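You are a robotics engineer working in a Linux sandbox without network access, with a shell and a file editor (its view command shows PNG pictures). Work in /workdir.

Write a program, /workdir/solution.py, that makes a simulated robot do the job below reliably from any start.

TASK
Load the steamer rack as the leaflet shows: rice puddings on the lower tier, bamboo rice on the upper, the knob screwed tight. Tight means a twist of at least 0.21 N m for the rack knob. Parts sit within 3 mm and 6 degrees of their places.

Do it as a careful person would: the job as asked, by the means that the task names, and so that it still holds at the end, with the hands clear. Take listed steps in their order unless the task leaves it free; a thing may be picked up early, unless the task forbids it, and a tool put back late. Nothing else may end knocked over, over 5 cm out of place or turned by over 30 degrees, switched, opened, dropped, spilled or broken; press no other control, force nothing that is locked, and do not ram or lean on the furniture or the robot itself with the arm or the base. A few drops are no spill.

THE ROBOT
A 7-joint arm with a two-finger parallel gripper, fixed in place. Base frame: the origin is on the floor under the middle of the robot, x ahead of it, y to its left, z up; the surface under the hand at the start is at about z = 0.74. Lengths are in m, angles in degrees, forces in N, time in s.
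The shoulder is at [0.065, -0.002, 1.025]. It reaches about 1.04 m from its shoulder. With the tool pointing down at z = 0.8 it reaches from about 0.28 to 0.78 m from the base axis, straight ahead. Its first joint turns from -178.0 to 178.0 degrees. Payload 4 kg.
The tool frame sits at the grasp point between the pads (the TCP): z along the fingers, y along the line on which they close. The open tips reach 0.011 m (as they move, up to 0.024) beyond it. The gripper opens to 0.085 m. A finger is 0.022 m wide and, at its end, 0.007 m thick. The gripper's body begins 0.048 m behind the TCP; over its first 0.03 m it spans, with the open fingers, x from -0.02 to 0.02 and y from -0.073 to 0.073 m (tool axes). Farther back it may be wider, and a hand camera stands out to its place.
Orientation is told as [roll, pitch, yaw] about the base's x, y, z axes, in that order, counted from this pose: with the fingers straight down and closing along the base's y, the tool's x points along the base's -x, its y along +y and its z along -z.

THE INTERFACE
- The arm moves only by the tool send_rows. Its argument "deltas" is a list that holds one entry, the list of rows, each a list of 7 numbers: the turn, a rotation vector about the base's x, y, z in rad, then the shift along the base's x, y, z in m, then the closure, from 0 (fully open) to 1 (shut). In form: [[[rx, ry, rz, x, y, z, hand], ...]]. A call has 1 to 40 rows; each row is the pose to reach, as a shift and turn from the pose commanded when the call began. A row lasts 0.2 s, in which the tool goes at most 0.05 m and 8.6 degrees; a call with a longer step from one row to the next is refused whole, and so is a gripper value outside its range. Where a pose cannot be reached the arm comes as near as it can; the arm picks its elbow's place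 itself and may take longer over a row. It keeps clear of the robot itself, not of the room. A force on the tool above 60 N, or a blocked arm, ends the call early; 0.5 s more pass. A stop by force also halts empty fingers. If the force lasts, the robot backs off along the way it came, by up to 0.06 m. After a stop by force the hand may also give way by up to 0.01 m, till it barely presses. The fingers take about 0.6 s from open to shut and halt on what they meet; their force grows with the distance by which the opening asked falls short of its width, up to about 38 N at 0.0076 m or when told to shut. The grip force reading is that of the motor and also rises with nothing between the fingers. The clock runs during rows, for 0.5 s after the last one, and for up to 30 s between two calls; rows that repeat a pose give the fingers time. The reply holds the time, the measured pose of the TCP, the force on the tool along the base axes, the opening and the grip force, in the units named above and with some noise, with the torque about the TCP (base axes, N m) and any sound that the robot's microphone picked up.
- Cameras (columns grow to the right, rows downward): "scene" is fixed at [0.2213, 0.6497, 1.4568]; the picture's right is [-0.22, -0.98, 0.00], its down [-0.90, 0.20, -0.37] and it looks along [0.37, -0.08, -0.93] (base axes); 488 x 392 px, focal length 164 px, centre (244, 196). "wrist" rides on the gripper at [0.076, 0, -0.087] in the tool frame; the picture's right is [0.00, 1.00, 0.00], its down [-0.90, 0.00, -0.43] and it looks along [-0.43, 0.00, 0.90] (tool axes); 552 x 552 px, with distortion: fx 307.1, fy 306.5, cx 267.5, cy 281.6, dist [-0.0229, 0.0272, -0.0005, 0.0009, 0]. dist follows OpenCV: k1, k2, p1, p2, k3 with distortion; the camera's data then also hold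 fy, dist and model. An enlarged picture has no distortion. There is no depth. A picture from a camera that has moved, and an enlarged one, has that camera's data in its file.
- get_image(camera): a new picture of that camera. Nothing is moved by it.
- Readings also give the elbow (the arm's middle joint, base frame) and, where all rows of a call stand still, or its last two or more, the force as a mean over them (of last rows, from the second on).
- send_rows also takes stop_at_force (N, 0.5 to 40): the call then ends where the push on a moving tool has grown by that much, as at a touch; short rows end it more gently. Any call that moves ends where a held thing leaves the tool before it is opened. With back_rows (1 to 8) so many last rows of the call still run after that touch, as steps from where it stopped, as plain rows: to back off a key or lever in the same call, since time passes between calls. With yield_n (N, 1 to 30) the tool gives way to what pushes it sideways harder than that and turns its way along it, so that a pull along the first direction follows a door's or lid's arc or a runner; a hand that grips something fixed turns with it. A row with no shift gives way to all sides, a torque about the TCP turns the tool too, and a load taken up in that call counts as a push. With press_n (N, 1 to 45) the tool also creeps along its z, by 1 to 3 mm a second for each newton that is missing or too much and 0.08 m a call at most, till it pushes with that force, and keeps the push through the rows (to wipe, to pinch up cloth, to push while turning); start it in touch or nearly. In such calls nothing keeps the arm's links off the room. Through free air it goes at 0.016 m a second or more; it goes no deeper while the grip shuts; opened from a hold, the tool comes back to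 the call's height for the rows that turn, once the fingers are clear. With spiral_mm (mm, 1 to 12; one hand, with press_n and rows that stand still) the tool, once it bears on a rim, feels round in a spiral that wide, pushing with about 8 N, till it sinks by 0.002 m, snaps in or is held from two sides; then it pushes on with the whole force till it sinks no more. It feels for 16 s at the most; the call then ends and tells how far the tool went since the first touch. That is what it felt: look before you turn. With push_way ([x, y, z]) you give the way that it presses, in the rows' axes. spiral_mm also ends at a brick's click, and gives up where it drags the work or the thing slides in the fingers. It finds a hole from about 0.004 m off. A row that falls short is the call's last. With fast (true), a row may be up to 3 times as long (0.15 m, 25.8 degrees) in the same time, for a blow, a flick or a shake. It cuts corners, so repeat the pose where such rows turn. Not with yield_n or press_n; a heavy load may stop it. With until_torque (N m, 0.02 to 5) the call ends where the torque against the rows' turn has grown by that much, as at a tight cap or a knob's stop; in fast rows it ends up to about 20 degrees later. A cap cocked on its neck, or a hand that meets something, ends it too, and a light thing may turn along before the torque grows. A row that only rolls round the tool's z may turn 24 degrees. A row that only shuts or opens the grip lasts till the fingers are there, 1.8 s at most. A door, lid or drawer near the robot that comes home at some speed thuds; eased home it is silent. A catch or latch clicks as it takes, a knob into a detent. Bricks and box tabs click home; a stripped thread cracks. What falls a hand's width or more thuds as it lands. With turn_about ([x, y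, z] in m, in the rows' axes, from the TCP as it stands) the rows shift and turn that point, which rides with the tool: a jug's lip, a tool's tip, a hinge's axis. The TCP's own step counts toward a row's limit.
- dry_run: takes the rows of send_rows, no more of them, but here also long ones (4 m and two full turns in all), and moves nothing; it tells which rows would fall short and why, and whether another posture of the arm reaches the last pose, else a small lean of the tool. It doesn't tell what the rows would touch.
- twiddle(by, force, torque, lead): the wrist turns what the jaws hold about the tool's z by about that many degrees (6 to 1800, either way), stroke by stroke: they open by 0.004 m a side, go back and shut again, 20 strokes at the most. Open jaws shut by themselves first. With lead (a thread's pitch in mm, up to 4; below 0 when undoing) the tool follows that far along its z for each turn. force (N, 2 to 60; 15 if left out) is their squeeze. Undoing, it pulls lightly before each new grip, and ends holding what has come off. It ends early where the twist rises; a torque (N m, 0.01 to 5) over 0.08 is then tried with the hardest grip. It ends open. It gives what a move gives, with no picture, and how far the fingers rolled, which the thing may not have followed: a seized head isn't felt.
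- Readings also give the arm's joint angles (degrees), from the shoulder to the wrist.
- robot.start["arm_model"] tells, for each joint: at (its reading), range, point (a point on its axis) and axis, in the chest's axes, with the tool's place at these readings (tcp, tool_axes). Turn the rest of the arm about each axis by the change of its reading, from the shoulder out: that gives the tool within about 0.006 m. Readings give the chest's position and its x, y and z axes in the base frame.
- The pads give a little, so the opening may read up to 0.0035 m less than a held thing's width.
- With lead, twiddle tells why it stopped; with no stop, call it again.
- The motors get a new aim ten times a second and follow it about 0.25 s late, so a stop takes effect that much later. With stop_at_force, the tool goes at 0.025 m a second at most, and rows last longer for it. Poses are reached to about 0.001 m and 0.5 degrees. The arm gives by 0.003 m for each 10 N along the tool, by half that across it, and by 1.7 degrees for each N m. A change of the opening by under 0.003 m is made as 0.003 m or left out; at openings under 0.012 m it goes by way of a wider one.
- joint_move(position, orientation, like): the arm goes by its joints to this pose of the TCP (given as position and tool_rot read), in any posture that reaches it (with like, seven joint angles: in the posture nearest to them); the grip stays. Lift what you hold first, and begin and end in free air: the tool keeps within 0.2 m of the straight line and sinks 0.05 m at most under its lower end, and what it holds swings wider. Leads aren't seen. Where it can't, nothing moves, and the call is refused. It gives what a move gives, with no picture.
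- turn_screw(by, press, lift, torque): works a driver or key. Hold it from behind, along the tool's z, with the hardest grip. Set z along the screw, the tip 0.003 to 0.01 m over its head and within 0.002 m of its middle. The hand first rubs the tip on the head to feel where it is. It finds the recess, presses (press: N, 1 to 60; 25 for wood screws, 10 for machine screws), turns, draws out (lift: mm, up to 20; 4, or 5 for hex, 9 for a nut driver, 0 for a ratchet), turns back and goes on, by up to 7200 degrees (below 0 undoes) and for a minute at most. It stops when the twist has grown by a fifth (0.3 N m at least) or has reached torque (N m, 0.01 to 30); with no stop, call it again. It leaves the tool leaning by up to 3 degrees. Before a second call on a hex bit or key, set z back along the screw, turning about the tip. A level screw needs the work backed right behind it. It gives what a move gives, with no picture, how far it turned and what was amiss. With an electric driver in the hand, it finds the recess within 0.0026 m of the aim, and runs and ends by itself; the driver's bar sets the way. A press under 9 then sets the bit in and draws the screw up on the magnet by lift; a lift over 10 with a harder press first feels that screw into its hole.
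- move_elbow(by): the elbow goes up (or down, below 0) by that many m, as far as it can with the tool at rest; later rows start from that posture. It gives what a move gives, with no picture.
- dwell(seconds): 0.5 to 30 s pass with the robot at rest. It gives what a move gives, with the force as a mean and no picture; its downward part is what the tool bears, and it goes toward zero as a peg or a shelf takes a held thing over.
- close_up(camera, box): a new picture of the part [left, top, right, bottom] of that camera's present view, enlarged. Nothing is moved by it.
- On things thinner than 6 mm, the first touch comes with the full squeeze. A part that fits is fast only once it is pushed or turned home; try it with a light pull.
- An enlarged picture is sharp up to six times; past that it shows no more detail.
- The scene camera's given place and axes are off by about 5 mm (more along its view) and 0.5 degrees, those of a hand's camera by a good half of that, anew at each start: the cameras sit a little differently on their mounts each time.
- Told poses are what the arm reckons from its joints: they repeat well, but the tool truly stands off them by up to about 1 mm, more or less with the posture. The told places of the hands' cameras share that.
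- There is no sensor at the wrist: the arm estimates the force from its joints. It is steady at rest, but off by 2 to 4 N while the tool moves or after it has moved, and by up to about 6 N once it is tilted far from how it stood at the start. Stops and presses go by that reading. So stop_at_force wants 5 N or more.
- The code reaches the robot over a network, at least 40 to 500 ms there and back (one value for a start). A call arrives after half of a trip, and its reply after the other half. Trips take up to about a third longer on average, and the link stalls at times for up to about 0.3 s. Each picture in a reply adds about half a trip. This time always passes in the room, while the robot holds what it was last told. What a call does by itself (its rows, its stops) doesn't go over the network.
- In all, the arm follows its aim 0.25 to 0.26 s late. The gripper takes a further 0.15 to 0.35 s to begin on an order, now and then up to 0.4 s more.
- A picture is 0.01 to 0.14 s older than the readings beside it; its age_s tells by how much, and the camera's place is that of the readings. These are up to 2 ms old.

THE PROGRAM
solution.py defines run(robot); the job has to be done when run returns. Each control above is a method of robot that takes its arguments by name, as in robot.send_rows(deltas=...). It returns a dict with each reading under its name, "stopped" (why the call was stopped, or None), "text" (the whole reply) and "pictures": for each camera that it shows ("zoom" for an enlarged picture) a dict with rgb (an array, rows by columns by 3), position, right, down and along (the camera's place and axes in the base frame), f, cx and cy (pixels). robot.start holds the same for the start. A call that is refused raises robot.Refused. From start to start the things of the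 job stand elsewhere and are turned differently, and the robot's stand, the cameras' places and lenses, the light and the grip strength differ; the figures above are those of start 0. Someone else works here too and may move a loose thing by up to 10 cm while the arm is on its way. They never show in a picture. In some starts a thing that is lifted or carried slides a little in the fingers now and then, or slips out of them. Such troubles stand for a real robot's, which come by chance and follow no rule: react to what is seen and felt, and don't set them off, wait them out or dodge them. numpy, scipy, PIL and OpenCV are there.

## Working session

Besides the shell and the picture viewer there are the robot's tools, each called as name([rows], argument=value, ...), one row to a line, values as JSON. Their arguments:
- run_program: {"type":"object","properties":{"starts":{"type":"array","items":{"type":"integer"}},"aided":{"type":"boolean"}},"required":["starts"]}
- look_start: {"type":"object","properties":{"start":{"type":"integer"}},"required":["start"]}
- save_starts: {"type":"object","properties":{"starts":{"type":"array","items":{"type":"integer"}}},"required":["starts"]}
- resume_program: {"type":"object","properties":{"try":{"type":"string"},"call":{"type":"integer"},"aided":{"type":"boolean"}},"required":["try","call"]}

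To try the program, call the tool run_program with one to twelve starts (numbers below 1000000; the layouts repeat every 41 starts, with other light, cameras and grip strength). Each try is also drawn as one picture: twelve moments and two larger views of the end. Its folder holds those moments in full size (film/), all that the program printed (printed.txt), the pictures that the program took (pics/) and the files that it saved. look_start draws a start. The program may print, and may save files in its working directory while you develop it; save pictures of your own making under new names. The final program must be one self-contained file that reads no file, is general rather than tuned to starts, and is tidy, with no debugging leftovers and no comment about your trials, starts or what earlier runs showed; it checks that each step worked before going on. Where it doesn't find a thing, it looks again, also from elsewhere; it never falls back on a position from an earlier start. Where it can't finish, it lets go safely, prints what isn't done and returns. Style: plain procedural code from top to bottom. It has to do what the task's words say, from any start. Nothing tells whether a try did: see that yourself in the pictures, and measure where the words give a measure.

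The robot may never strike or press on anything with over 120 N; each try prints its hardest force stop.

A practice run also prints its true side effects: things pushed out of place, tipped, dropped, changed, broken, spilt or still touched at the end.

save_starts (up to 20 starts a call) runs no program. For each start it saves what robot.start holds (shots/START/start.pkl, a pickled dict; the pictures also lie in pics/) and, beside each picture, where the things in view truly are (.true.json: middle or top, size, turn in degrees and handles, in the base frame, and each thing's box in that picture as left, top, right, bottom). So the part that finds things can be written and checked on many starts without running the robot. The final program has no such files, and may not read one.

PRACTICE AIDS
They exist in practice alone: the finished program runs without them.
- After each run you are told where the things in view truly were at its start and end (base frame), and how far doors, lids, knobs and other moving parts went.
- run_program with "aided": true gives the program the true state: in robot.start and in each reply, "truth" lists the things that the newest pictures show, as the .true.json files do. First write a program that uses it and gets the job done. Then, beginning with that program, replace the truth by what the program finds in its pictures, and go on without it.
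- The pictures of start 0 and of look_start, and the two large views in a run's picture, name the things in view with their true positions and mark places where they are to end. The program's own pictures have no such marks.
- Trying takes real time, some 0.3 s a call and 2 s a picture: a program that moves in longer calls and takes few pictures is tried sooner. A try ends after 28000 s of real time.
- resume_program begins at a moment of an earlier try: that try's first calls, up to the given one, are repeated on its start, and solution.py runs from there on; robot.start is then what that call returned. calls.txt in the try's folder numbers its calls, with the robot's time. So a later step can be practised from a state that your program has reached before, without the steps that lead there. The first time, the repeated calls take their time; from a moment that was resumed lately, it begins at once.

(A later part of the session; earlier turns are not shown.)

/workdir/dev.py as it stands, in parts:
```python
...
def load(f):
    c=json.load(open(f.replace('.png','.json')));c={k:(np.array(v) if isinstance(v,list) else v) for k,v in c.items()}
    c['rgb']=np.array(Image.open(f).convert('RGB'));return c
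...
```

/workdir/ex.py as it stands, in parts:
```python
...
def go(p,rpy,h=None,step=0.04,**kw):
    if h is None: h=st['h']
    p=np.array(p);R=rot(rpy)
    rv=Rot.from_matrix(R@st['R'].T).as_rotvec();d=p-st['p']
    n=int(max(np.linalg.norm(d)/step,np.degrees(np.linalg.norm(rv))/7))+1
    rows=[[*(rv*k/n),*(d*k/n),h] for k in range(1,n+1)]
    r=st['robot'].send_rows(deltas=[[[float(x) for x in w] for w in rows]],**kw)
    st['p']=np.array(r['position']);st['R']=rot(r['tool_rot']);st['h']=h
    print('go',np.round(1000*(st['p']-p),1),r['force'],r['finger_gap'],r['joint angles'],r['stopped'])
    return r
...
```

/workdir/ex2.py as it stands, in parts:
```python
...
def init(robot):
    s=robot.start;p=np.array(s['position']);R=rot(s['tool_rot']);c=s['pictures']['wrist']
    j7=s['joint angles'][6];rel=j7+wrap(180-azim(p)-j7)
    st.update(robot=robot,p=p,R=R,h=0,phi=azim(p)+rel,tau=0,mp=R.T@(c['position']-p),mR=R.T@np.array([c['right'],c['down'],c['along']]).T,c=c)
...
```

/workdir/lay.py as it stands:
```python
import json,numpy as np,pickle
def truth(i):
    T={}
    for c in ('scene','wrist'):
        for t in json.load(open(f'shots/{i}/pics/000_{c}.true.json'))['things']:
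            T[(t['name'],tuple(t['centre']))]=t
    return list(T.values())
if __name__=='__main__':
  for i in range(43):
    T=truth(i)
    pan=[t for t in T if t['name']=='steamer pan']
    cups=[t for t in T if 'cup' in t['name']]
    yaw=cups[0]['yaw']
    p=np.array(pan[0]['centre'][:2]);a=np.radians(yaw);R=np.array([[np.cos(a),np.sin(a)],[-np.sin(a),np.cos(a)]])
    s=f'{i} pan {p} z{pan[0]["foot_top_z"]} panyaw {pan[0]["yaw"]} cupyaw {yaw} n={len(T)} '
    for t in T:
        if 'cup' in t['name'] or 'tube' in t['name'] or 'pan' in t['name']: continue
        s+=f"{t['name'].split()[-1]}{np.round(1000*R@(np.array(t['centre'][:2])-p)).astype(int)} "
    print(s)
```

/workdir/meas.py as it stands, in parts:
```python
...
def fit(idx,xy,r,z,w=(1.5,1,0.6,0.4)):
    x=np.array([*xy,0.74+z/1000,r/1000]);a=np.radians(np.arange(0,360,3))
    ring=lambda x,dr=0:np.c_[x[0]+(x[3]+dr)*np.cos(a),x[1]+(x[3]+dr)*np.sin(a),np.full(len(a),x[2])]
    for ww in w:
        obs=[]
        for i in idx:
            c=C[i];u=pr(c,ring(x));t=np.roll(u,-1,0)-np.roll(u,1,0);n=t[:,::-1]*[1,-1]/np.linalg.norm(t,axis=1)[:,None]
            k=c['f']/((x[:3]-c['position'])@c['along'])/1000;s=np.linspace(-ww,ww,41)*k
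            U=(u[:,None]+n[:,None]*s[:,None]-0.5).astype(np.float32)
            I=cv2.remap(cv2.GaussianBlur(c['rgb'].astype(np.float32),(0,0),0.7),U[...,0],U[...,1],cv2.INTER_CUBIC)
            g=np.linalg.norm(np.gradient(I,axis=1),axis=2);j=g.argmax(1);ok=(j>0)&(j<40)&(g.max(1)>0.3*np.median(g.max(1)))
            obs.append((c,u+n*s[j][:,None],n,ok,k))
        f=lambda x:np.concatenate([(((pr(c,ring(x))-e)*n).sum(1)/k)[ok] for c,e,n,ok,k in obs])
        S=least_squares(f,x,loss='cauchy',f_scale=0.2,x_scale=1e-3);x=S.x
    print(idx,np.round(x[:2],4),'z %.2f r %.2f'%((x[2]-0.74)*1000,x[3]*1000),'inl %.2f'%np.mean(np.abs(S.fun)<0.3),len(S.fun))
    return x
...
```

View /workdir/tmp/b.png

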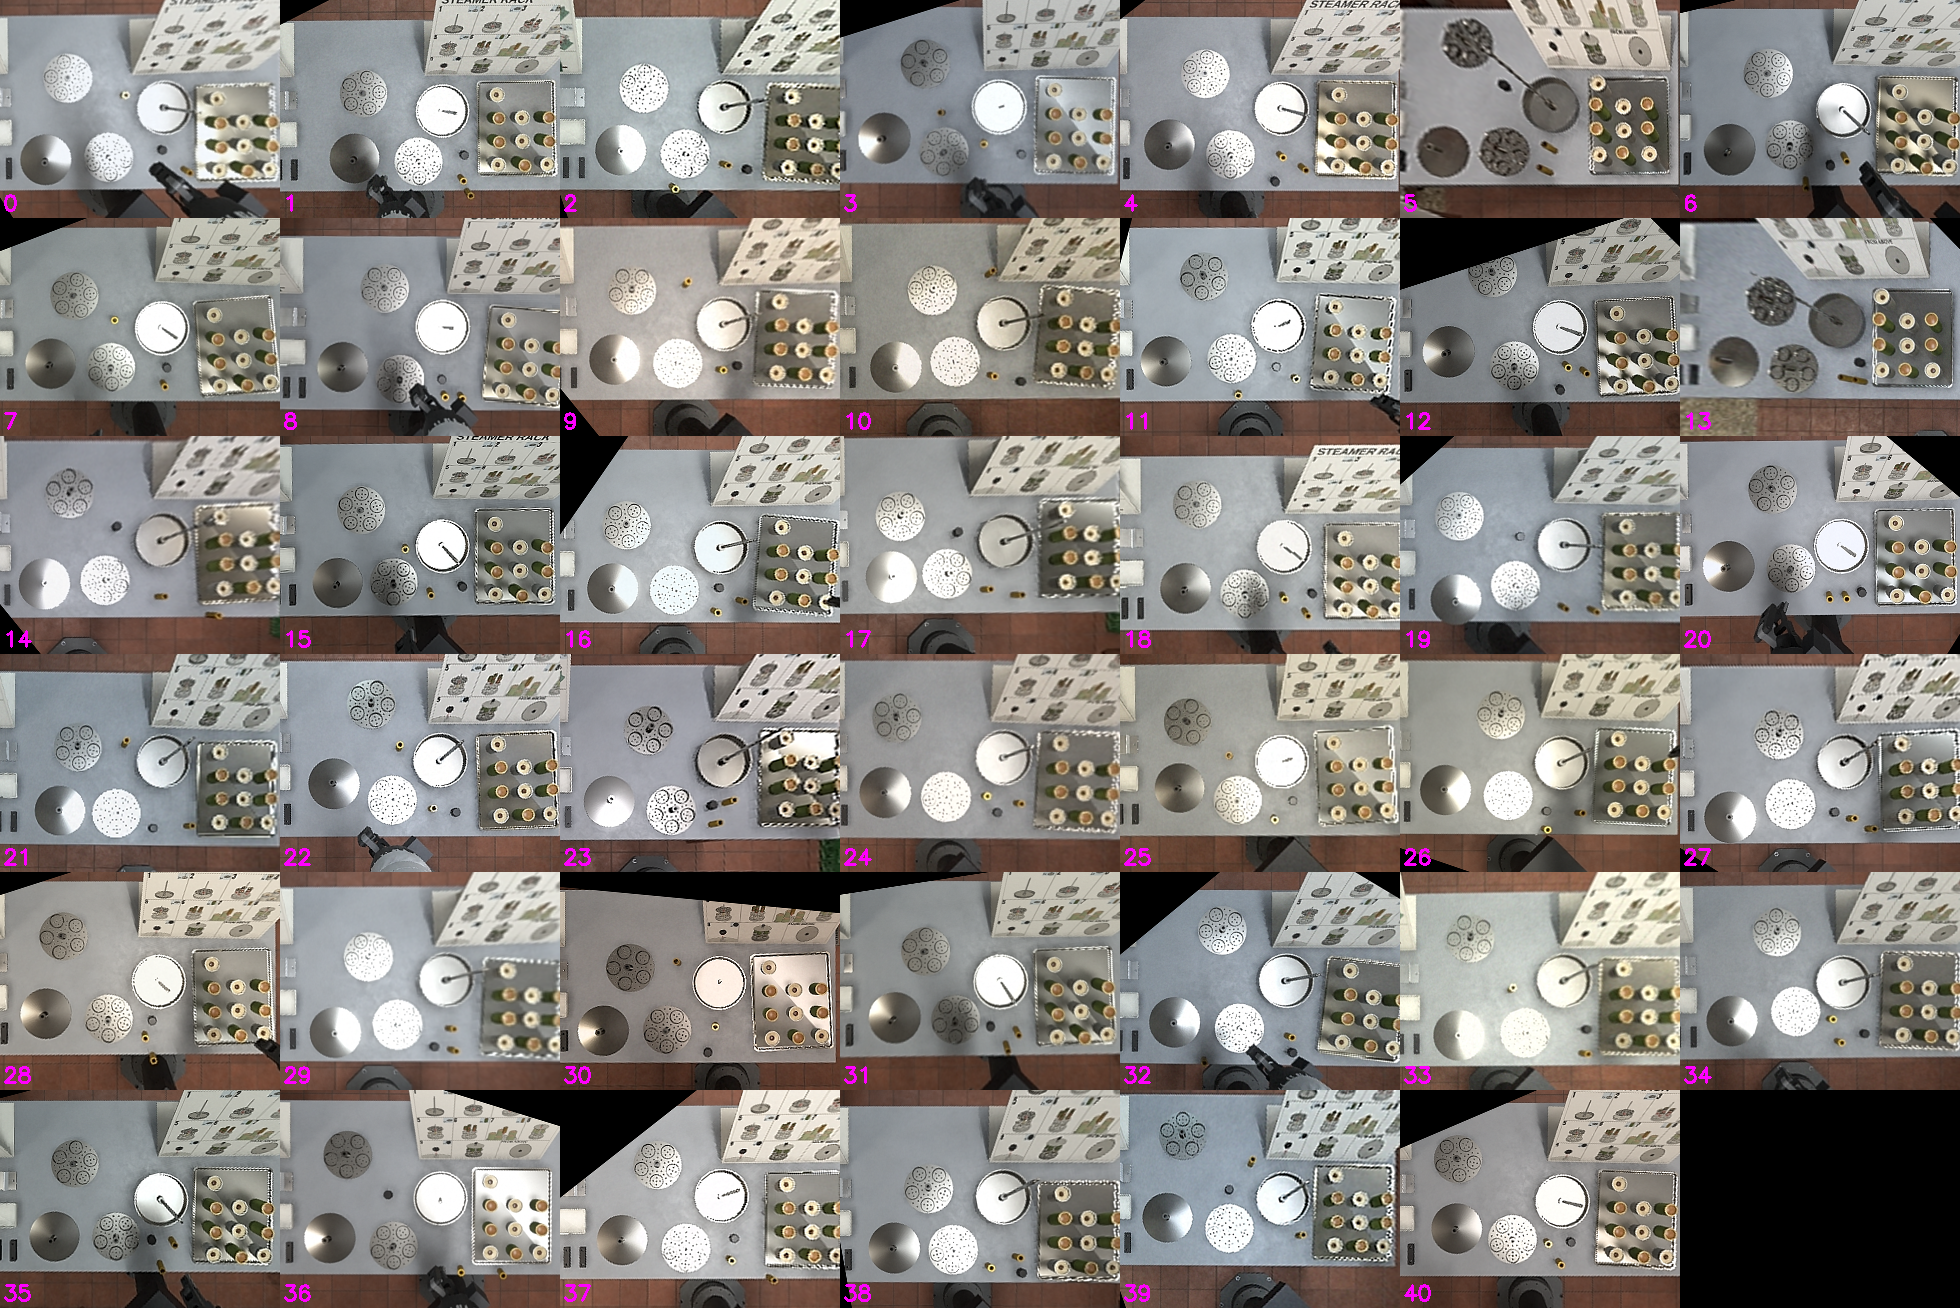

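```bash
cd /workdir; cat > main.py <<'E'
"""Load the steamer rack as its leaflet shows.

Onto the pan's post go: a tier, five rice puddings, a spacer, a tier, five bamboo rice tubes,
a spacer, the drip hood and the knob. Parts are found by matching their round edges in the
wrist camera's pictures. Lengths are in m and angles in degrees unless said otherwise.

The tool's attitude is told by two angles: its heading, the direction in which the camera
stands out, and its lean toward that side. The fingers always close along a level line.
"""
from types import SimpleNamespace

import cv2
import numpy as np
from scipy.optimize import least_squares
from scipy.spatial.transform import Rotation

MM = 0.001
UP = np.array([0.0, 0.0, 1.0])

# ---------------------------------------------------------------- the parts

PLATE = 2.5 * MM            # a tier's face above its foot
SEAT_RADIUS = 57 * MM       # from a tier's hub to its five seats
COLLAR = 26 * MM            # the lower tier rests on the pan's collar
POST_TOP = 206 * MM
POST_RADIUS = 5 * MM
TRAY_FLOOR = 3.3 * MM

# Edges are level circles (x, y, radius, height above the part's foot), in mm.
SEAT_EDGES = [(0, 0, 23.1, 9.3)] + [
    (x, y, 2.8, 2.5) for x, y in ((0, 0), (12, 0), (-12, 0), (-1.26, 11.93), (-1.26, -11.93))]
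TIER_EDGES = [(0, 0, 11, 28), (0, 0, 5.5, 28), (0, 0, 84, 2.5)] + [
    (r * np.cos(np.radians(a + 72 * k)), r * np.sin(np.radians(a + 72 * k)), size, z)
    for k in range(5)
    for r, a, size, z in [(57, 0, 23.1, 9.3)] + [(r, a, 2.8, 2.5) for r, a in (
        (22, 0), (45, 0), (57, 0), (69, 0), (57, 12.09), (57, -12.09),
        (26, 36), (40, 36), (55, 36), (73, 28.65), (73, 43.35))]]
EDGES = {
    "pan": [(0, 0, 91, 20), (0, 0, 88, 20), (0, 0, 12, 26)],
    "tier": TIER_EDGES,
    "seat": SEAT_EDGES,
    "hood": [(0, 0, 87.8, 2.3), (0, 0, 11, 34), (0, 0, 5.5, 34)],
    "spacer": [(0, 0, 11, 40), (0, 0, 7.6, 40), (0, 0, 11, 0)],
    "cup": [(0, 0, 24.4, 41.7), (0, 0, 21.85, 41.7)],
    "tube": [(0, 0, 20.4, 51.7), (0, 0, 16.35, 51.7)],
    "knob": [(0, 0, 12, 24), (0, 0, 14.9, 20)],
    "tip": [(0, 0, 2, 206)],
}
COUNT = {"tier": 2, "pan": 1, "hood": 1, "cup": 5, "tube": 5, "spacer": 2, "knob": 1}
RADIUS = {"pan": 91 * MM, "tier": 84 * MM, "hood": 88 * MM, "spacer": 11 * MM, "knob": 15.5 * MM,
          "cup": 24.4 * MM, "tube": 20.4 * MM, "seat": 25 * MM, "tip": 5 * MM}
HEIGHT = {"pan": 20 * MM, "tier": 28 * MM, "hood": 34 * MM, "spacer": 40 * MM, "knob": 24 * MM,
          "cup": 41.7 * MM, "tube": 51.7 * MM, "seat": 9 * MM, "tip": POST_TOP}
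# Where a part is taken: its width there, the height above its foot of the point that lies
# between the pads, and how far the fingertips reach beyond that point.
GRIP = {"tier": (22 * MM, 21 * MM, 10 * MM), "hood": (22 * MM, 29 * MM, 10 * MM),
        "spacer": (22 * MM, 33 * MM, 10 * MM), "knob": (29 * MM, 14 * MM, 10 * MM),
        "cup": (48.8 * MM, 41.7 * MM, 17 * MM), "tube": (40.8 * MM, 41.7 * MM, 12 * MM)}

# ---------------------------------------------------------------- the robot

TOOL_DOWN = np.diag([-1.0, 1.0, -1.0])
SHOULDER = np.array([0.06, 0.0, 1.025])
UPPER_ARM, FOREARM, WRIST_TO_TCP = 0.4208, 0.3143, 0.3095
REACH = 0.727               # from the shoulder to the wrist, with the elbow still bent
FULL_GAP = 85 * MM
POST_LEAN = 39              # with this lean the post passes by the hand
TRAVEL = 0.265              # height of the TCP above the table at which all clears the post
# The hand behind the fingers, as boxes (x from, x to, half width, z from, z to) in mm.
HAND_BOXES = [(-20, 20, 68, -78, -25), (-62, -37, 16, -119, -82), (60, 92, 20, -95, -79),
              (60, 103, 20, -115, -95), (40, 95, 46, -165, -135)]
HAND_BARRELS = [(38, -140, -78), (46, -220, -140)]

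S = SimpleNamespace()       # what is known of the robot and the table just now


class Trouble(Exception):
    """A step did not go as it should."""


# ---------------------------------------------------------------- geometry

def wrap(angle, period=360):
    return (angle + period / 2) % period - period / 2


def level(angle):
    """The level unit vector of a direction."""
    return np.array([np.cos(np.radians(angle)), np.sin(np.radians(angle)), 0.0])


def direction(vector):
    return np.degrees(np.arctan2(vector[1], vector[0]))


def azimuth(point):
    return direction(point - SHOULDER)


def apart(a, b):
    """The distance of two points as seen from above."""
    return np.hypot(a[0] - b[0], a[1] - b[1])


def spin(angle):
    return Rotation.from_euler("z", angle, degrees=True).as_matrix()


def tilt_of(axes):
    return np.degrees(np.arccos(min(1.0, axes[2, 2])))


def tool_axes(heading, lean):
    return Rotation.from_euler("yz", [-lean, heading - 180], degrees=True).as_matrix() @ TOOL_DOWN


def fingertips(gap):
    """How far the fingertips reach beyond the TCP at an opening."""
    return np.sqrt(0.057 ** 2 - (gap / 2 - 0.005) ** 2) - 0.033


# ---------------------------------------------------------------- moving

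def note(reply):
    """Take over the readings of a reply."""
    S.at = np.array(reply["position"])
    S.axes = Rotation.from_euler("xyz", reply["tool_rot"], degrees=True).as_matrix() @ TOOL_DOWN
    S.heading += wrap(direction(S.axes[:, 1]) + 90 - S.heading)
    S.lean = np.degrees(np.arcsin(-S.axes[2, 0]))
    S.gap = reply["finger_gap"]
    S.force = np.array(reply["force"])
    return reply


def within_reach(point, axes):
    """The point, drawn toward the robot as far as the arm's length asks for."""
    wrist = point - WRIST_TO_TCP * axes[:, 2] - SHOULDER
    excess = np.hypot(wrist[0], wrist[1]) - np.sqrt(REACH ** 2 - wrist[2] ** 2)
    return point - max(excess, 0.0) * level(direction(wrist))


def move(goal, heading, lean, step=0.045, guard=None):
    """Ease the TCP to a pose, in an arc round the base. Tells whether it went all the way."""
    heading = azimuth(goal) + wrap(heading - azimuth(goal))
    first = np.array([apart(S.at, SHOULDER), azimuth(S.at), S.at[2], S.heading, S.lean])
    last = np.array([apart(goal, SHOULDER), azimuth(goal), goal[2], heading, lean])
    change = last - first
    way = np.linalg.norm([change[0], np.radians(change[1]) * max(first[0], last[0]), change[2]])
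    turn = np.hypot(change[3], change[4]) + (0 if S.held else min(max(lean, S.lean, 0), abs(change[3]) / 2))
    legs = int(max(way / step / 25, turn / 160)) + 1
    count = int(1.5 * max(way / step, turn / 7.5) / legs) + 2
    for leg in range(legs):
        rows = []
        for t in np.arange(1, count + 1) / count:
            share = (leg + t * t * (3 - 2 * t)) / legs
            out, round_, z, row_heading, row_lean = first + share * change
            if not S.held and abs(change[3]) > 30:
                row_lean = min(row_lean, 10 + abs(row_heading - round_) / 2)
            axes = tool_axes(row_heading, row_lean)
            point = within_reach(SHOULDER * [1, 1, 0] + out * level(round_) + z * UP, axes)
            rows.append([*Rotation.from_matrix(axes @ S.axes.T).as_rotvec(), *(point - S.at), S.closure])
        stops = {"stop_at_force": guard} if guard else {}
        reply = note(S.robot.send_rows(deltas=[np.array(rows).tolist()], **stops))
        if S.held and S.gap < GRIP[S.held][0] - 6 * MM:
            raise Trouble(f"the {S.held} slipped out of the fingers")
        if reply["stopped"]:
            return False
    return True


def go(goal, heading, lean):
    """A move through free air, which nothing should stop."""
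    for _ in range(2):
        if move(goal, heading, lean):
            return
    raise Trouble("the arm was stopped on its way")


def travel(goal, heading, lean):
    """Go up, across above the post, and down to a pose."""
    height = S.table + TRAVEL
    if S.at[2] < height - 0.01:
        go(np.array([*S.at[:2], height]), S.heading, S.lean)
    go(np.array([*goal[:2], max(goal[2], height)]), heading, lean)
    if goal[2] < height - 0.002:
        go(goal, heading, lean)


def settle(goal, heading, lean):
    """Go to a pose nearby and take out what the arm leaves over."""
    for _ in range(3):
        go(goal, heading, lean)
        if np.linalg.norm(S.at - goal) < 0.4 * MM:
            break
    if np.linalg.norm(S.at - goal) > 2 * MM:
        raise Trouble("a pose is out of reach")


def set_gap(gap):
    S.closure = float(np.clip(1 - gap / FULL_GAP, 0, 1))
    note(S.robot.send_rows(deltas=[[[0, 0, 0, 0, 0, 0, S.closure]] * 2]))


# ---------------------------------------------------------------- pictures

def take_picture(box):
    """An enlarged wrist picture, with the camera's corrected pose and the tool's pose."""
    raw = S.robot.close_up(camera="wrist", box=[int(v) for v in box])["pictures"]["zoom"]
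    told = Rotation.from_matrix(np.array([raw["right"], raw["down"], raw["along"]]).T).as_matrix()
    tool = told @ S.mount_axes.T
    return SimpleNamespace(
        rgb=np.asarray(raw["rgb"], np.float32), f=raw["f"], centre=np.array([raw["cx"], raw["cy"]]) - 0.5,
        at=raw["position"] + told @ S.camera_shift, axes=told @ S.camera_turn,
        tcp=raw["position"] - tool @ S.mount, tool=tool)


def look(point, half):
    """A picture of what lies within `half` of a point."""
    seen = S.mount_axes.T @ (S.axes.T @ (point - S.at) - S.mount)
    depth = max(seen[2], 0.02)
    size = min(S.frame) / 2
    reach = np.clip(S.focal * half * np.linalg.norm(seen) / depth ** 2, size / 6, size)
    middle = np.clip(S.principal + S.focal * seen[:2] / depth, reach, S.frame - reach)
    return take_picture([*(middle - reach), *(middle + reach)])


def viewpoint(point, rise, back, heading, lean):
    """Where the TCP is when the camera stands `rise` above a point and `back` from it."""
    return point + rise * UP + back * level(heading) - tool_axes(heading, lean) @ S.mount


def project(pic, points):
    """The pixels and the depths of points."""
    seen = (points - pic.at) @ pic.axes
    depth = np.maximum(seen[..., 2], 1e-3)
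    return pic.centre + pic.f * seen[..., :2] / depth[..., None], depth


def in_view(pic, pixels):
    return ((pixels > 3) & (pixels < np.array(pic.rgb.shape[1::-1]) - 4)).all(-1)


def sample(image, pixels):
    return cv2.remap(image, pixels.astype(np.float32), None, cv2.INTER_LINEAR, borderMode=cv2.BORDER_REPLICATE)


def edge_field(rgb, valid):
    """At each pixel, the edge's normal as a vector of twice its angle: long at any clear edge."""
    image = cv2.GaussianBlur(np.sqrt(rgb + 4), (0, 0), 0.8)
    gx, gy = cv2.Sobel(image, -1, 1, 0), cv2.Sobel(image, -1, 0, 1)
    xx, yy, xy = (gx * gx).sum(2), (gy * gy).sum(2), (gx * gy).sum(2)
    floor = 4 * np.percentile((xx + yy)[valid], 30) + 0.3 if valid.any() else 1
    return (np.dstack([xx - yy, 2 * xy]) * (valid / (xx + yy + floor))[..., None]).astype(np.float32)


def edge_points(kind):
    """Points on a part's edges, and the outward normals there, in the part's own frame."""
    points, normals = [], []
    for x, y, radius, z in EDGES[kind]:
        count = 8 if radius == 2.8 else int(24 + radius * 1.5)
        around = np.array([level(a) for a in np.arange(count) * 360 / count])
        points.append((np.array([x, y, z]) + radius * around) * MM)
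        normals.append(around)
    return np.vstack(points), np.vstack(normals)


def search(pic, kind, middle, half, cell, yaws=(0,), count=1):
    """The places within `half` of `middle`, at its height, where an upright part fits best."""
    points, normals = edge_points(kind)
    inner, rim = int(half / cell), int(np.abs(points[:, :2]).max() * 1.42 / cell) + 2
    rim = min(rim, int(RADIUS[kind] / cell) + 3)
    steps = np.arange(-inner - rim, inner + rim + 1) * cell
    grid = middle + np.dstack([*np.meshgrid(steps, steps), np.zeros((len(steps),) * 2)])
    fields = {}
    for z in np.unique(points[:, 2]):
        pixels, _ = project(pic, grid + z * UP)
        fields[z] = edge_field(sample(pic.rgb, pixels), in_view(pic, pixels))
    scores = []
    for yaw in yaws:
        cells = np.round((points @ spin(yaw).T)[:, :2] / cell).astype(int) + rim
        twice = 2 * np.arctan2(normals[:, 1], normals[:, 0]) + 2 * np.radians(yaw)
        score = 0
        for z, field in fields.items():
            on = points[:, 2] == z
            stencil = np.zeros((2 * rim + 1, 2 * rim + 1, 2), np.float32)
            np.add.at(stencil, (cells[on, 1], cells[on, 0]), np.c_[np.cos(twice[on]), np.sin(twice[on])])
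            score = score + cv2.matchTemplate(field, stencil, cv2.TM_CCORR) / len(points)
        scores.append(score)
    best, turned = np.max(scores, 0), np.argmax(scores, 0)
    found = []
    for _ in range(count):
        row, column = np.unravel_index(best.argmax(), best.shape)
        found.append(SimpleNamespace(kind=kind, score=float(best[row, column]), at=grid[row + rim, column + rim],
                                     axes=spin(yaws[turned[row, column]])))
        cv2.circle(best, (int(column), int(row)), int(RADIUS[kind] / cell), -1, -1)
    return found


def refine(pic, part, rise_slack, tilt_slack):
    """Fit a part's pose to the picture's edges; height and tilt may give by about their slack."""
    points, normals = edge_points(part.kind)
    tangents = np.cross(UP, normals)
    image = cv2.GaussianBlur(np.sqrt(pic.rgb + 4), (0, 0), 0.8)
    yaw_slack = 3 if part.kind in ("tier", "seat") else 1e-3
    prior = 1 / np.array([0.01, 0.01, rise_slack, *np.radians([tilt_slack, tilt_slack, yaw_slack])]) ** 2
    pivot = points[:, 2].mean() * UP
    total = np.zeros(6)
    for window in np.array([2.0, 1.5, 1.0, 0.7, 0.6, 0.6, 0]) * MM:
        axes = Rotation.from_rotvec(total[3:]).as_matrix() @ part.axes
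        centre = part.at + part.axes @ pivot + total[:3]
        arms = (points - pivot) @ axes.T
        pixels, depth = project(pic, centre + arms)
        along = project(pic, centre + arms + 1e-5 * tangents @ axes.T)[0] - pixels
        across = along[:, ::-1] * [1, -1] / (np.linalg.norm(along, axis=1)[:, None] + 1e-12)
        seen = in_view(pic, pixels)
        if not window or seen.sum() < 12:
            break
        span = np.maximum(window * pic.f / depth, 1.5)
        offsets = span[:, None] * np.linspace(-1, 1, 25)
        probes = pixels[:, None] + offsets[..., None] * across[:, None]
        strength = np.linalg.norm(sample(image, probes + 0.7 * across[:, None])
                                  - sample(image, probes - 0.7 * across[:, None]), axis=2)
        peak = (strength * np.exp(-0.7 * np.linspace(-1, 1, 25) ** 2)).argmax(1)
        near_peak = np.clip(strength - 0.7 * strength[np.arange(len(peak)), peak][:, None], 0, None)
        near_peak *= np.abs(offsets - offsets[np.arange(len(peak)), peak][:, None]) < 2
        miss = (near_peak * offsets).sum(1) / (near_peak.sum(1) + 1e-9) * depth / pic.f
        contrast = strength.max(1) ** 2
        trust = seen * (peak > 0) * (peak < 24) * contrast / (contrast + 0.3 ** 2)
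        slope = -((pixels - pic.centre) * across).sum(1) / pic.f
        push = np.c_[across, slope] @ pic.axes.T
        jacobian = np.c_[push, np.cross(arms, push)]
        change = np.zeros(6)
        for _ in range(4):
            weight = trust / (1 + ((miss - jacobian @ change) / (0.35 * window)) ** 2)
            weight *= 12 / (trust.sum() + 1) / (0.1 * MM) ** 2
            change = np.linalg.solve((jacobian.T * weight) @ jacobian + np.diag(prior),
                                     (jacobian.T * weight) @ miss - prior * total)
        total += change
    field = sample(edge_field(pic.rgb, np.ones(pic.rgb.shape[:2], bool)), pixels[None])[0]
    agreement = field[:, 0] * (across[:, 0] ** 2 - across[:, 1] ** 2) + field[:, 1] * 2 * across.prod(1)
    score = agreement[seen].sum() / max(seen.sum(), 0.4 * len(seen))
    return SimpleNamespace(kind=part.kind, score=float(score), at=centre - axes @ pivot, axes=axes)


def colour(pic, part, radius, z):
    """The median colour on a circle round a part; radius and height in mm."""
    around = np.array([level(a) for a in range(0, 360, 15)])
    pixels, _ = project(pic, part.at + (radius * around + z * UP) * MM @ part.axes.T)
    return np.median(sample(pic.rgb, pixels[None])[0], 0) + 2


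def warmth(rgb):
    return (rgb[0] - rgb[2]) / (rgb[0] + rgb[2])


def looks_right(pic, part):
    """Whether the colours agree with the part that the edges suggest."""
    if part.kind == "cup":
        pudding, date = colour(pic, part, 14, 37), colour(pic, part, 6, 40)
        return warmth(pudding) > 0.03 and date[1] < 0.8 * pudding[1]
    if part.kind == "tube":
        rim, rice = colour(pic, part, 18.4, 51.7), colour(pic, part, 11, 48)
        return warmth(rim) > 0.08 and warmth(rice) > 0.15 and rice[1] / rice[0] < rim[1] / rim[0]
    if part.kind == "spacer":
        rim, bore = colour(pic, part, 9.3, 40), colour(pic, part, 4, 40)
        return warmth(rim) > 0.05 and rim[1] > 0.62 * rim[0] and bore[1] < 0.9 * rim[1]
    if part.kind == "knob":
        flank, ground = colour(pic, part, 13.5, 21), colour(pic, part, 32, 10)
        return flank[1] < 0.7 * ground[1] and abs(warmth(flank)) < 0.25 and warmth(ground) < 0.18
    return True


def locate(pic, kind, guess, half, yaw=None, rises=(0,), rise_slack=0.5 * MM, tilt_slack=0.01):
    """The best fit of a part near a guess."""
    cell = 1.0 * MM if RADIUS[kind] > 0.05 else 0.6 * MM if RADIUS[kind] > 0.01 else 0.2 * MM
    yaws = (0,)
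    if kind == "tier":
        yaws = np.arange(0, 72, 2.0) if yaw is None else yaw + np.arange(-6, 7, 2.0)
    elif kind == "seat":
        yaws = yaw + np.arange(-8, 9, 4.0)
    fits = []
    for rise in rises:
        fits += search(pic, kind, guess + rise * UP, half, cell, yaws)
    return refine(pic, max(fits, key=lambda fit: fit.score), rise_slack, tilt_slack)


# ---------------------------------------------------------------- finding the parts

def foot_height(kind):
    return S.table + (TRAY_FLOOR if kind in ("cup", "tube") else 0)


def candidates(pic, kinds, middle, half):
    """All that might be parts of these kinds, standing within `half` of `middle`."""
    found = []
    for kind in kinds:
        cell = 1.5 * MM if RADIUS[kind] > 0.05 else 1.0 * MM
        yaws = np.arange(0, 72, 3.0) if kind == "tier" else (0,)
        many = COUNT[kind] + (1 if RADIUS[kind] > 0.05 else 8)
        for part in search(pic, kind, np.array([*middle[:2], foot_height(kind)]), half, cell, yaws, many):
            if part.score > 0.25 and looks_right(pic, part):
                found.append(part)
    return found


def adopt(found, kinds):
    """Make the best candidates that do not overlap the known loose parts of these kinds."""
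    S.loose = [part for part in S.loose if part.kind not in kinds]
    for part in sorted(found, key=lambda part: (RADIUS[part.kind] < 0.05, -part.score)):
        others = S.loose + ([S.pan] if S.pan else [])
        if len(loose(part.kind)) < S.wanted[part.kind] and all(
                apart(part.at, other.at) > RADIUS[part.kind] + RADIUS[other.kind] - 8 * MM for other in others):
            S.loose.append(part)
    return all(len(loose(kind)) == S.wanted[kind] for kind in kinds)


def loose(kind):
    return [part for part in S.loose if part.kind == kind]


def survey(kinds):
    """Sweep the table with the camera until the parts of these kinds are all found."""
    set_gap(FULL_GAP)
    found = []
    for shift, rise in ((0, 0.44), (16, 0.40), (-8, 0.37)):
        for out, bearing in ((0.38, -20), (0.38, 15), (0.38, 50), (0.38, 85),
                             (0.62, 90), (0.62, 62), (0.62, 34), (0.62, 6), (0.62, -22)):
            below = np.array([*SHOULDER[:2], S.table]) + out * level(bearing + shift)
            travel(viewpoint(below, rise, 0, bearing + shift, -20), bearing + shift, -20)
            pic = take_picture([0, 0, S.frame[0], 0.62 * S.frame[1]])
            found += candidates(pic, kinds, below + 0.1 * level(bearing + shift), 0.36)
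        if adopt(found, kinds):
            return
    missing = [kind for kind in kinds if len(loose(kind)) < S.wanted[kind]]
    raise Trouble("not found: " + ", ".join(missing))


def calibrate(tier):
    """Find how the camera truly sits on the hand, and the table's height, from views of a tier."""
    views, guess = [], tier.at
    for turn, lean, rise, back in ((110, POST_LEAN, 0.29, 0.21), (120, 0, 0.22, 0.05), (0, 0, 0.22, 0.05),
                                   (0, -20, 0.36, 0), (-120, 0, 0.22, 0.05), (-110, POST_LEAN, 0.29, 0.21)):
        heading = azimuth(tier.at) + turn
        travel(viewpoint(guess, rise, back, heading, lean), heading, lean)
        pic = look(guess, 0.105)
        fit = locate(pic, "tier", guess, 0.03, rises=(-5 * MM, 0, 5 * MM), rise_slack=0.01, tilt_slack=2)
        if fit.score > 0.4:
            views.append((pic, fit))
    if len(views) < 5:
        return False

    def misfit(x):
        errors = [x[:3] / (5 * MM), x[3:6] / np.radians(0.5), [(x[8] - S.table) / (3 * MM)]]
        for pic, fit in views:
            turn = pic.axes @ Rotation.from_rotvec(x[3:6]).as_matrix() @ pic.axes.T
            errors.append((pic.at + pic.axes @ x[:3] + turn @ (fit.at - pic.at) - x[6:9]) / (0.3 * MM))
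            axes = turn @ fit.axes
            errors.append(np.array([*np.degrees(axes[:2, 2]), wrap(direction(axes[:, 0]) - x[9], 72)]) / 0.12)
        return np.concatenate(errors)

    start = np.array([*np.zeros(6), *views[0][1].at, direction(views[0][1].axes[:, 0])])
    best = least_squares(misfit, start, x_scale="jac")
    if np.sqrt(np.mean(best.fun ** 2)) > 3:
        return False
    S.camera_shift, S.camera_turn = best.x[:3], Rotation.from_rotvec(best.x[3:6]).as_matrix()
    S.table = best.x[8]
    for part in S.loose:
        part.at[2] = foot_height(part.kind)
    tier.at, tier.axes = best.x[6:9], spin(best.x[9])
    return True


def begin(robot):
    """Start from the robot's first readings."""
    start = robot.start
    S.robot, S.held, S.closure, S.table = robot, None, 0.0, 0.74
    S.heading = azimuth(np.array(start["position"])) + start["joint angles"][6]
    note(start)
    wrist = start["pictures"]["wrist"]
    S.mount = S.axes.T @ (wrist["position"] - S.at)
    S.mount_axes = S.axes.T @ Rotation.from_matrix(
        np.array([wrist["right"], wrist["down"], wrist["along"]]).T).as_matrix()
    S.focal, S.principal = wrist["f"], np.array([wrist["cx"], wrist["cy"]])
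    S.frame = np.array(wrist["rgb"].shape[1::-1])
    S.camera_shift, S.camera_turn = np.zeros(3), np.eye(3)
    S.loose, S.loaded, S.pan, S.wanted = [], [], None, dict(COUNT)
E
cat > t_survey.py <<'E'
import sys,pickle,time,numpy as np,cv2,json
from main import *
import main
from lay import truth
def startpic(s):
    c=s['pictures']['wrist'];K=np.array([[c['f'],0,c['cx']-.5],[0,c['fy'],c['cy']-.5],[0,0,1]]);K2=K.copy();K2[1,1]=c['f']
    im=cv2.undistort(c['rgb'],K,c['dist'],None,K2)[:335]
    return SimpleNamespace(rgb=im.astype(np.float32),f=c['f'],centre=K[:2,2],at=c['position'],axes=np.array([c['right'],c['down'],c['along']]).T)
S.table=0.74
from collections import defaultdict
TP=defaultdict(list);FP=defaultdict(list)
for i in range(0,41):
    s=pickle.load(open(f'shots/{i}/start.pkl','rb'));pic=startpic(s);T=truth(i)
    F=candidates(pic,list(COUNT),pic.at+[0.05,0,0],0.36)
    for k in COUNT:
        ts=[np.array(t['centre']) for t in T if k in t['name']]
        for t in ts:
            ring=np.array([[*(t[:2]+RADIUS[k]*level(a)[:2]),0.74+z] for a in range(0,360,45) for z in (0,HEIGHT[k])])
            if in_view(pic,project(pic,ring)[0]).all() and np.abs(t-pic.at-[0.05,0,0])[:2].max()<0.35:
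                TP[k].append((round(max([f.score for f in F if f.kind==k and apart(f.at,t)<0.012],default=0),2),i))
        for f in F:
            if f.kind==k and all(apart(f.at,t)>0.012 for t in ts):
                near=[t['name'].split()[-1] for t in T if apart(f.at,t['centre'])<t['size'][0]/2]
                FP[k].append((round(f.score,2),i,*near))
for k in COUNT:
    print(k,len(TP[k]),'low',sorted(TP[k])[:6],'med',np.median([t[0] for t in TP[k]]) if TP[k] else 0);print('   FP',len(FP[k]),sorted(FP[k])[::-1][:(60 if k=='knob' else 6)])
E
time python3 t_survey.py
```

```text
tier 15 low [(0.69, 15), (0.75, 5), (0.77, 8), (0.79, 7), (0.79, 30), (0.8, 3)] med 0.81
   FP 0 []
pan 6 low [(0.75, 6), (0.78, 27), (0.83, 26), (0.84, 18), (0.85, 28), (0.86, 9)] med 0.835
   FP 64 [(0.62, 22, 'hood'), (0.6, 33, 'pan'), (0.58, 0, 'pan'), (0.57, 5, 'pan'), (0.52, 7, 'hood'), (0.5, 14, 'pan')]
hood 0 low [] med 0
   FP 68 [(0.8, 26, 'pan'), (0.8, 9, 'pan'), (0.77, 18, 'pan'), (0.76, 5, 'tier'), (0.75, 28, 'pan'), (0.74, 27, 'pan')]
cup 74 low [(0.66, 27), (0.69, 16), (0.76, 28), (0.82, 33), (0.83, 2), (0.83, 37)] med 0.91
   FP 15 [(0.55, 37), (0.52, 39), (0.48, 0), (0.47, 38, 'tube'), (0.45, 10), (0.43, 38)]
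tube 68 low [(0.83, 26), (0.83, 28), (0.84, 37), (0.85, 27), (0.85, 29), (0.85, 38)] med 0.94
   FP 41 [(0.78, 25, 'cup'), (0.77, 38, 'cup'), (0.77, 24, 'cup'), (0.76, 39, 'cup'), (0.76, 38, 'cup'), (0.76, 38, 'cup')]
spacer 44 low [(0, 6), (0, 18), (0, 36), (0.68, 5), (0.71, 14), (0.73, 35)] med 0.81
   FP 116 [(0.7, 33, 'cup'), (0.68, 25, 'cup'), (0.67, 28, 'cup'), (0.67, 5, 'cup'), (0.65, 2, 'cup'), (0.64, 13, 'cup')]
knob 0 low [] med 0
   FP 70 [(0.97, 35), (0.96, 9), (0.94, 6), (0.93, 26), (0.91, 33), (0.9, 28), (0.9, 16), (0.89, 31), (0.88, 38), (0.88, 4), (0.87, 27), (0.87, 18), (0.87, 8), (0.86, 15), (0.85, 0), (0.84, 12), (0.83, 13), (0.83, 3), (0.81, 26), (0.8, 30), (0.79, 11), (0.79, 10), (0.78, 32), (0.78, 9), (0.74, 20), (0.71, 33, 'tube'), (0.69, 33, 'tube'), (0.69, 33, 'tube'), (0.68, 27), (0.67, 24, 'tube'), (0.67, 2, 'tube'), (0.63, 23, 'tube'), (0.61, 37, 'tube'), (0.61, 29, 'tube'), (0.6, 19, 'tube'), (0.6, 9, 'tube'), (0.59, 37, 'tube'), (0.59, 16, 'tube'), (0.58, 35, 'tier'), (0.58, 18, 'tube'), (0.57, 39), (0.57, 28, 'tube'), (0.57, 17, 'tube'), (0.56, 38, 'tube'), (0.56, 21, 'tube'), (0.56, 13), (0.56, 9, 'pan'), (0.55, 30), (0.55, 25, 'tube'), (0.55, 23, 'tube'), (0.55, 18), (0.55, 6), (0.54, 3, 'pan'), (0.53, 40), (0.53, 36), (0.53, 2, 'tube'), (0.51, 11, 'tube'), (0.5, 40), (0.5, 21), (0.5, 17, 'tube')]
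real	1m14.722s
user	1m14.922s
sys	0m1.100s
```

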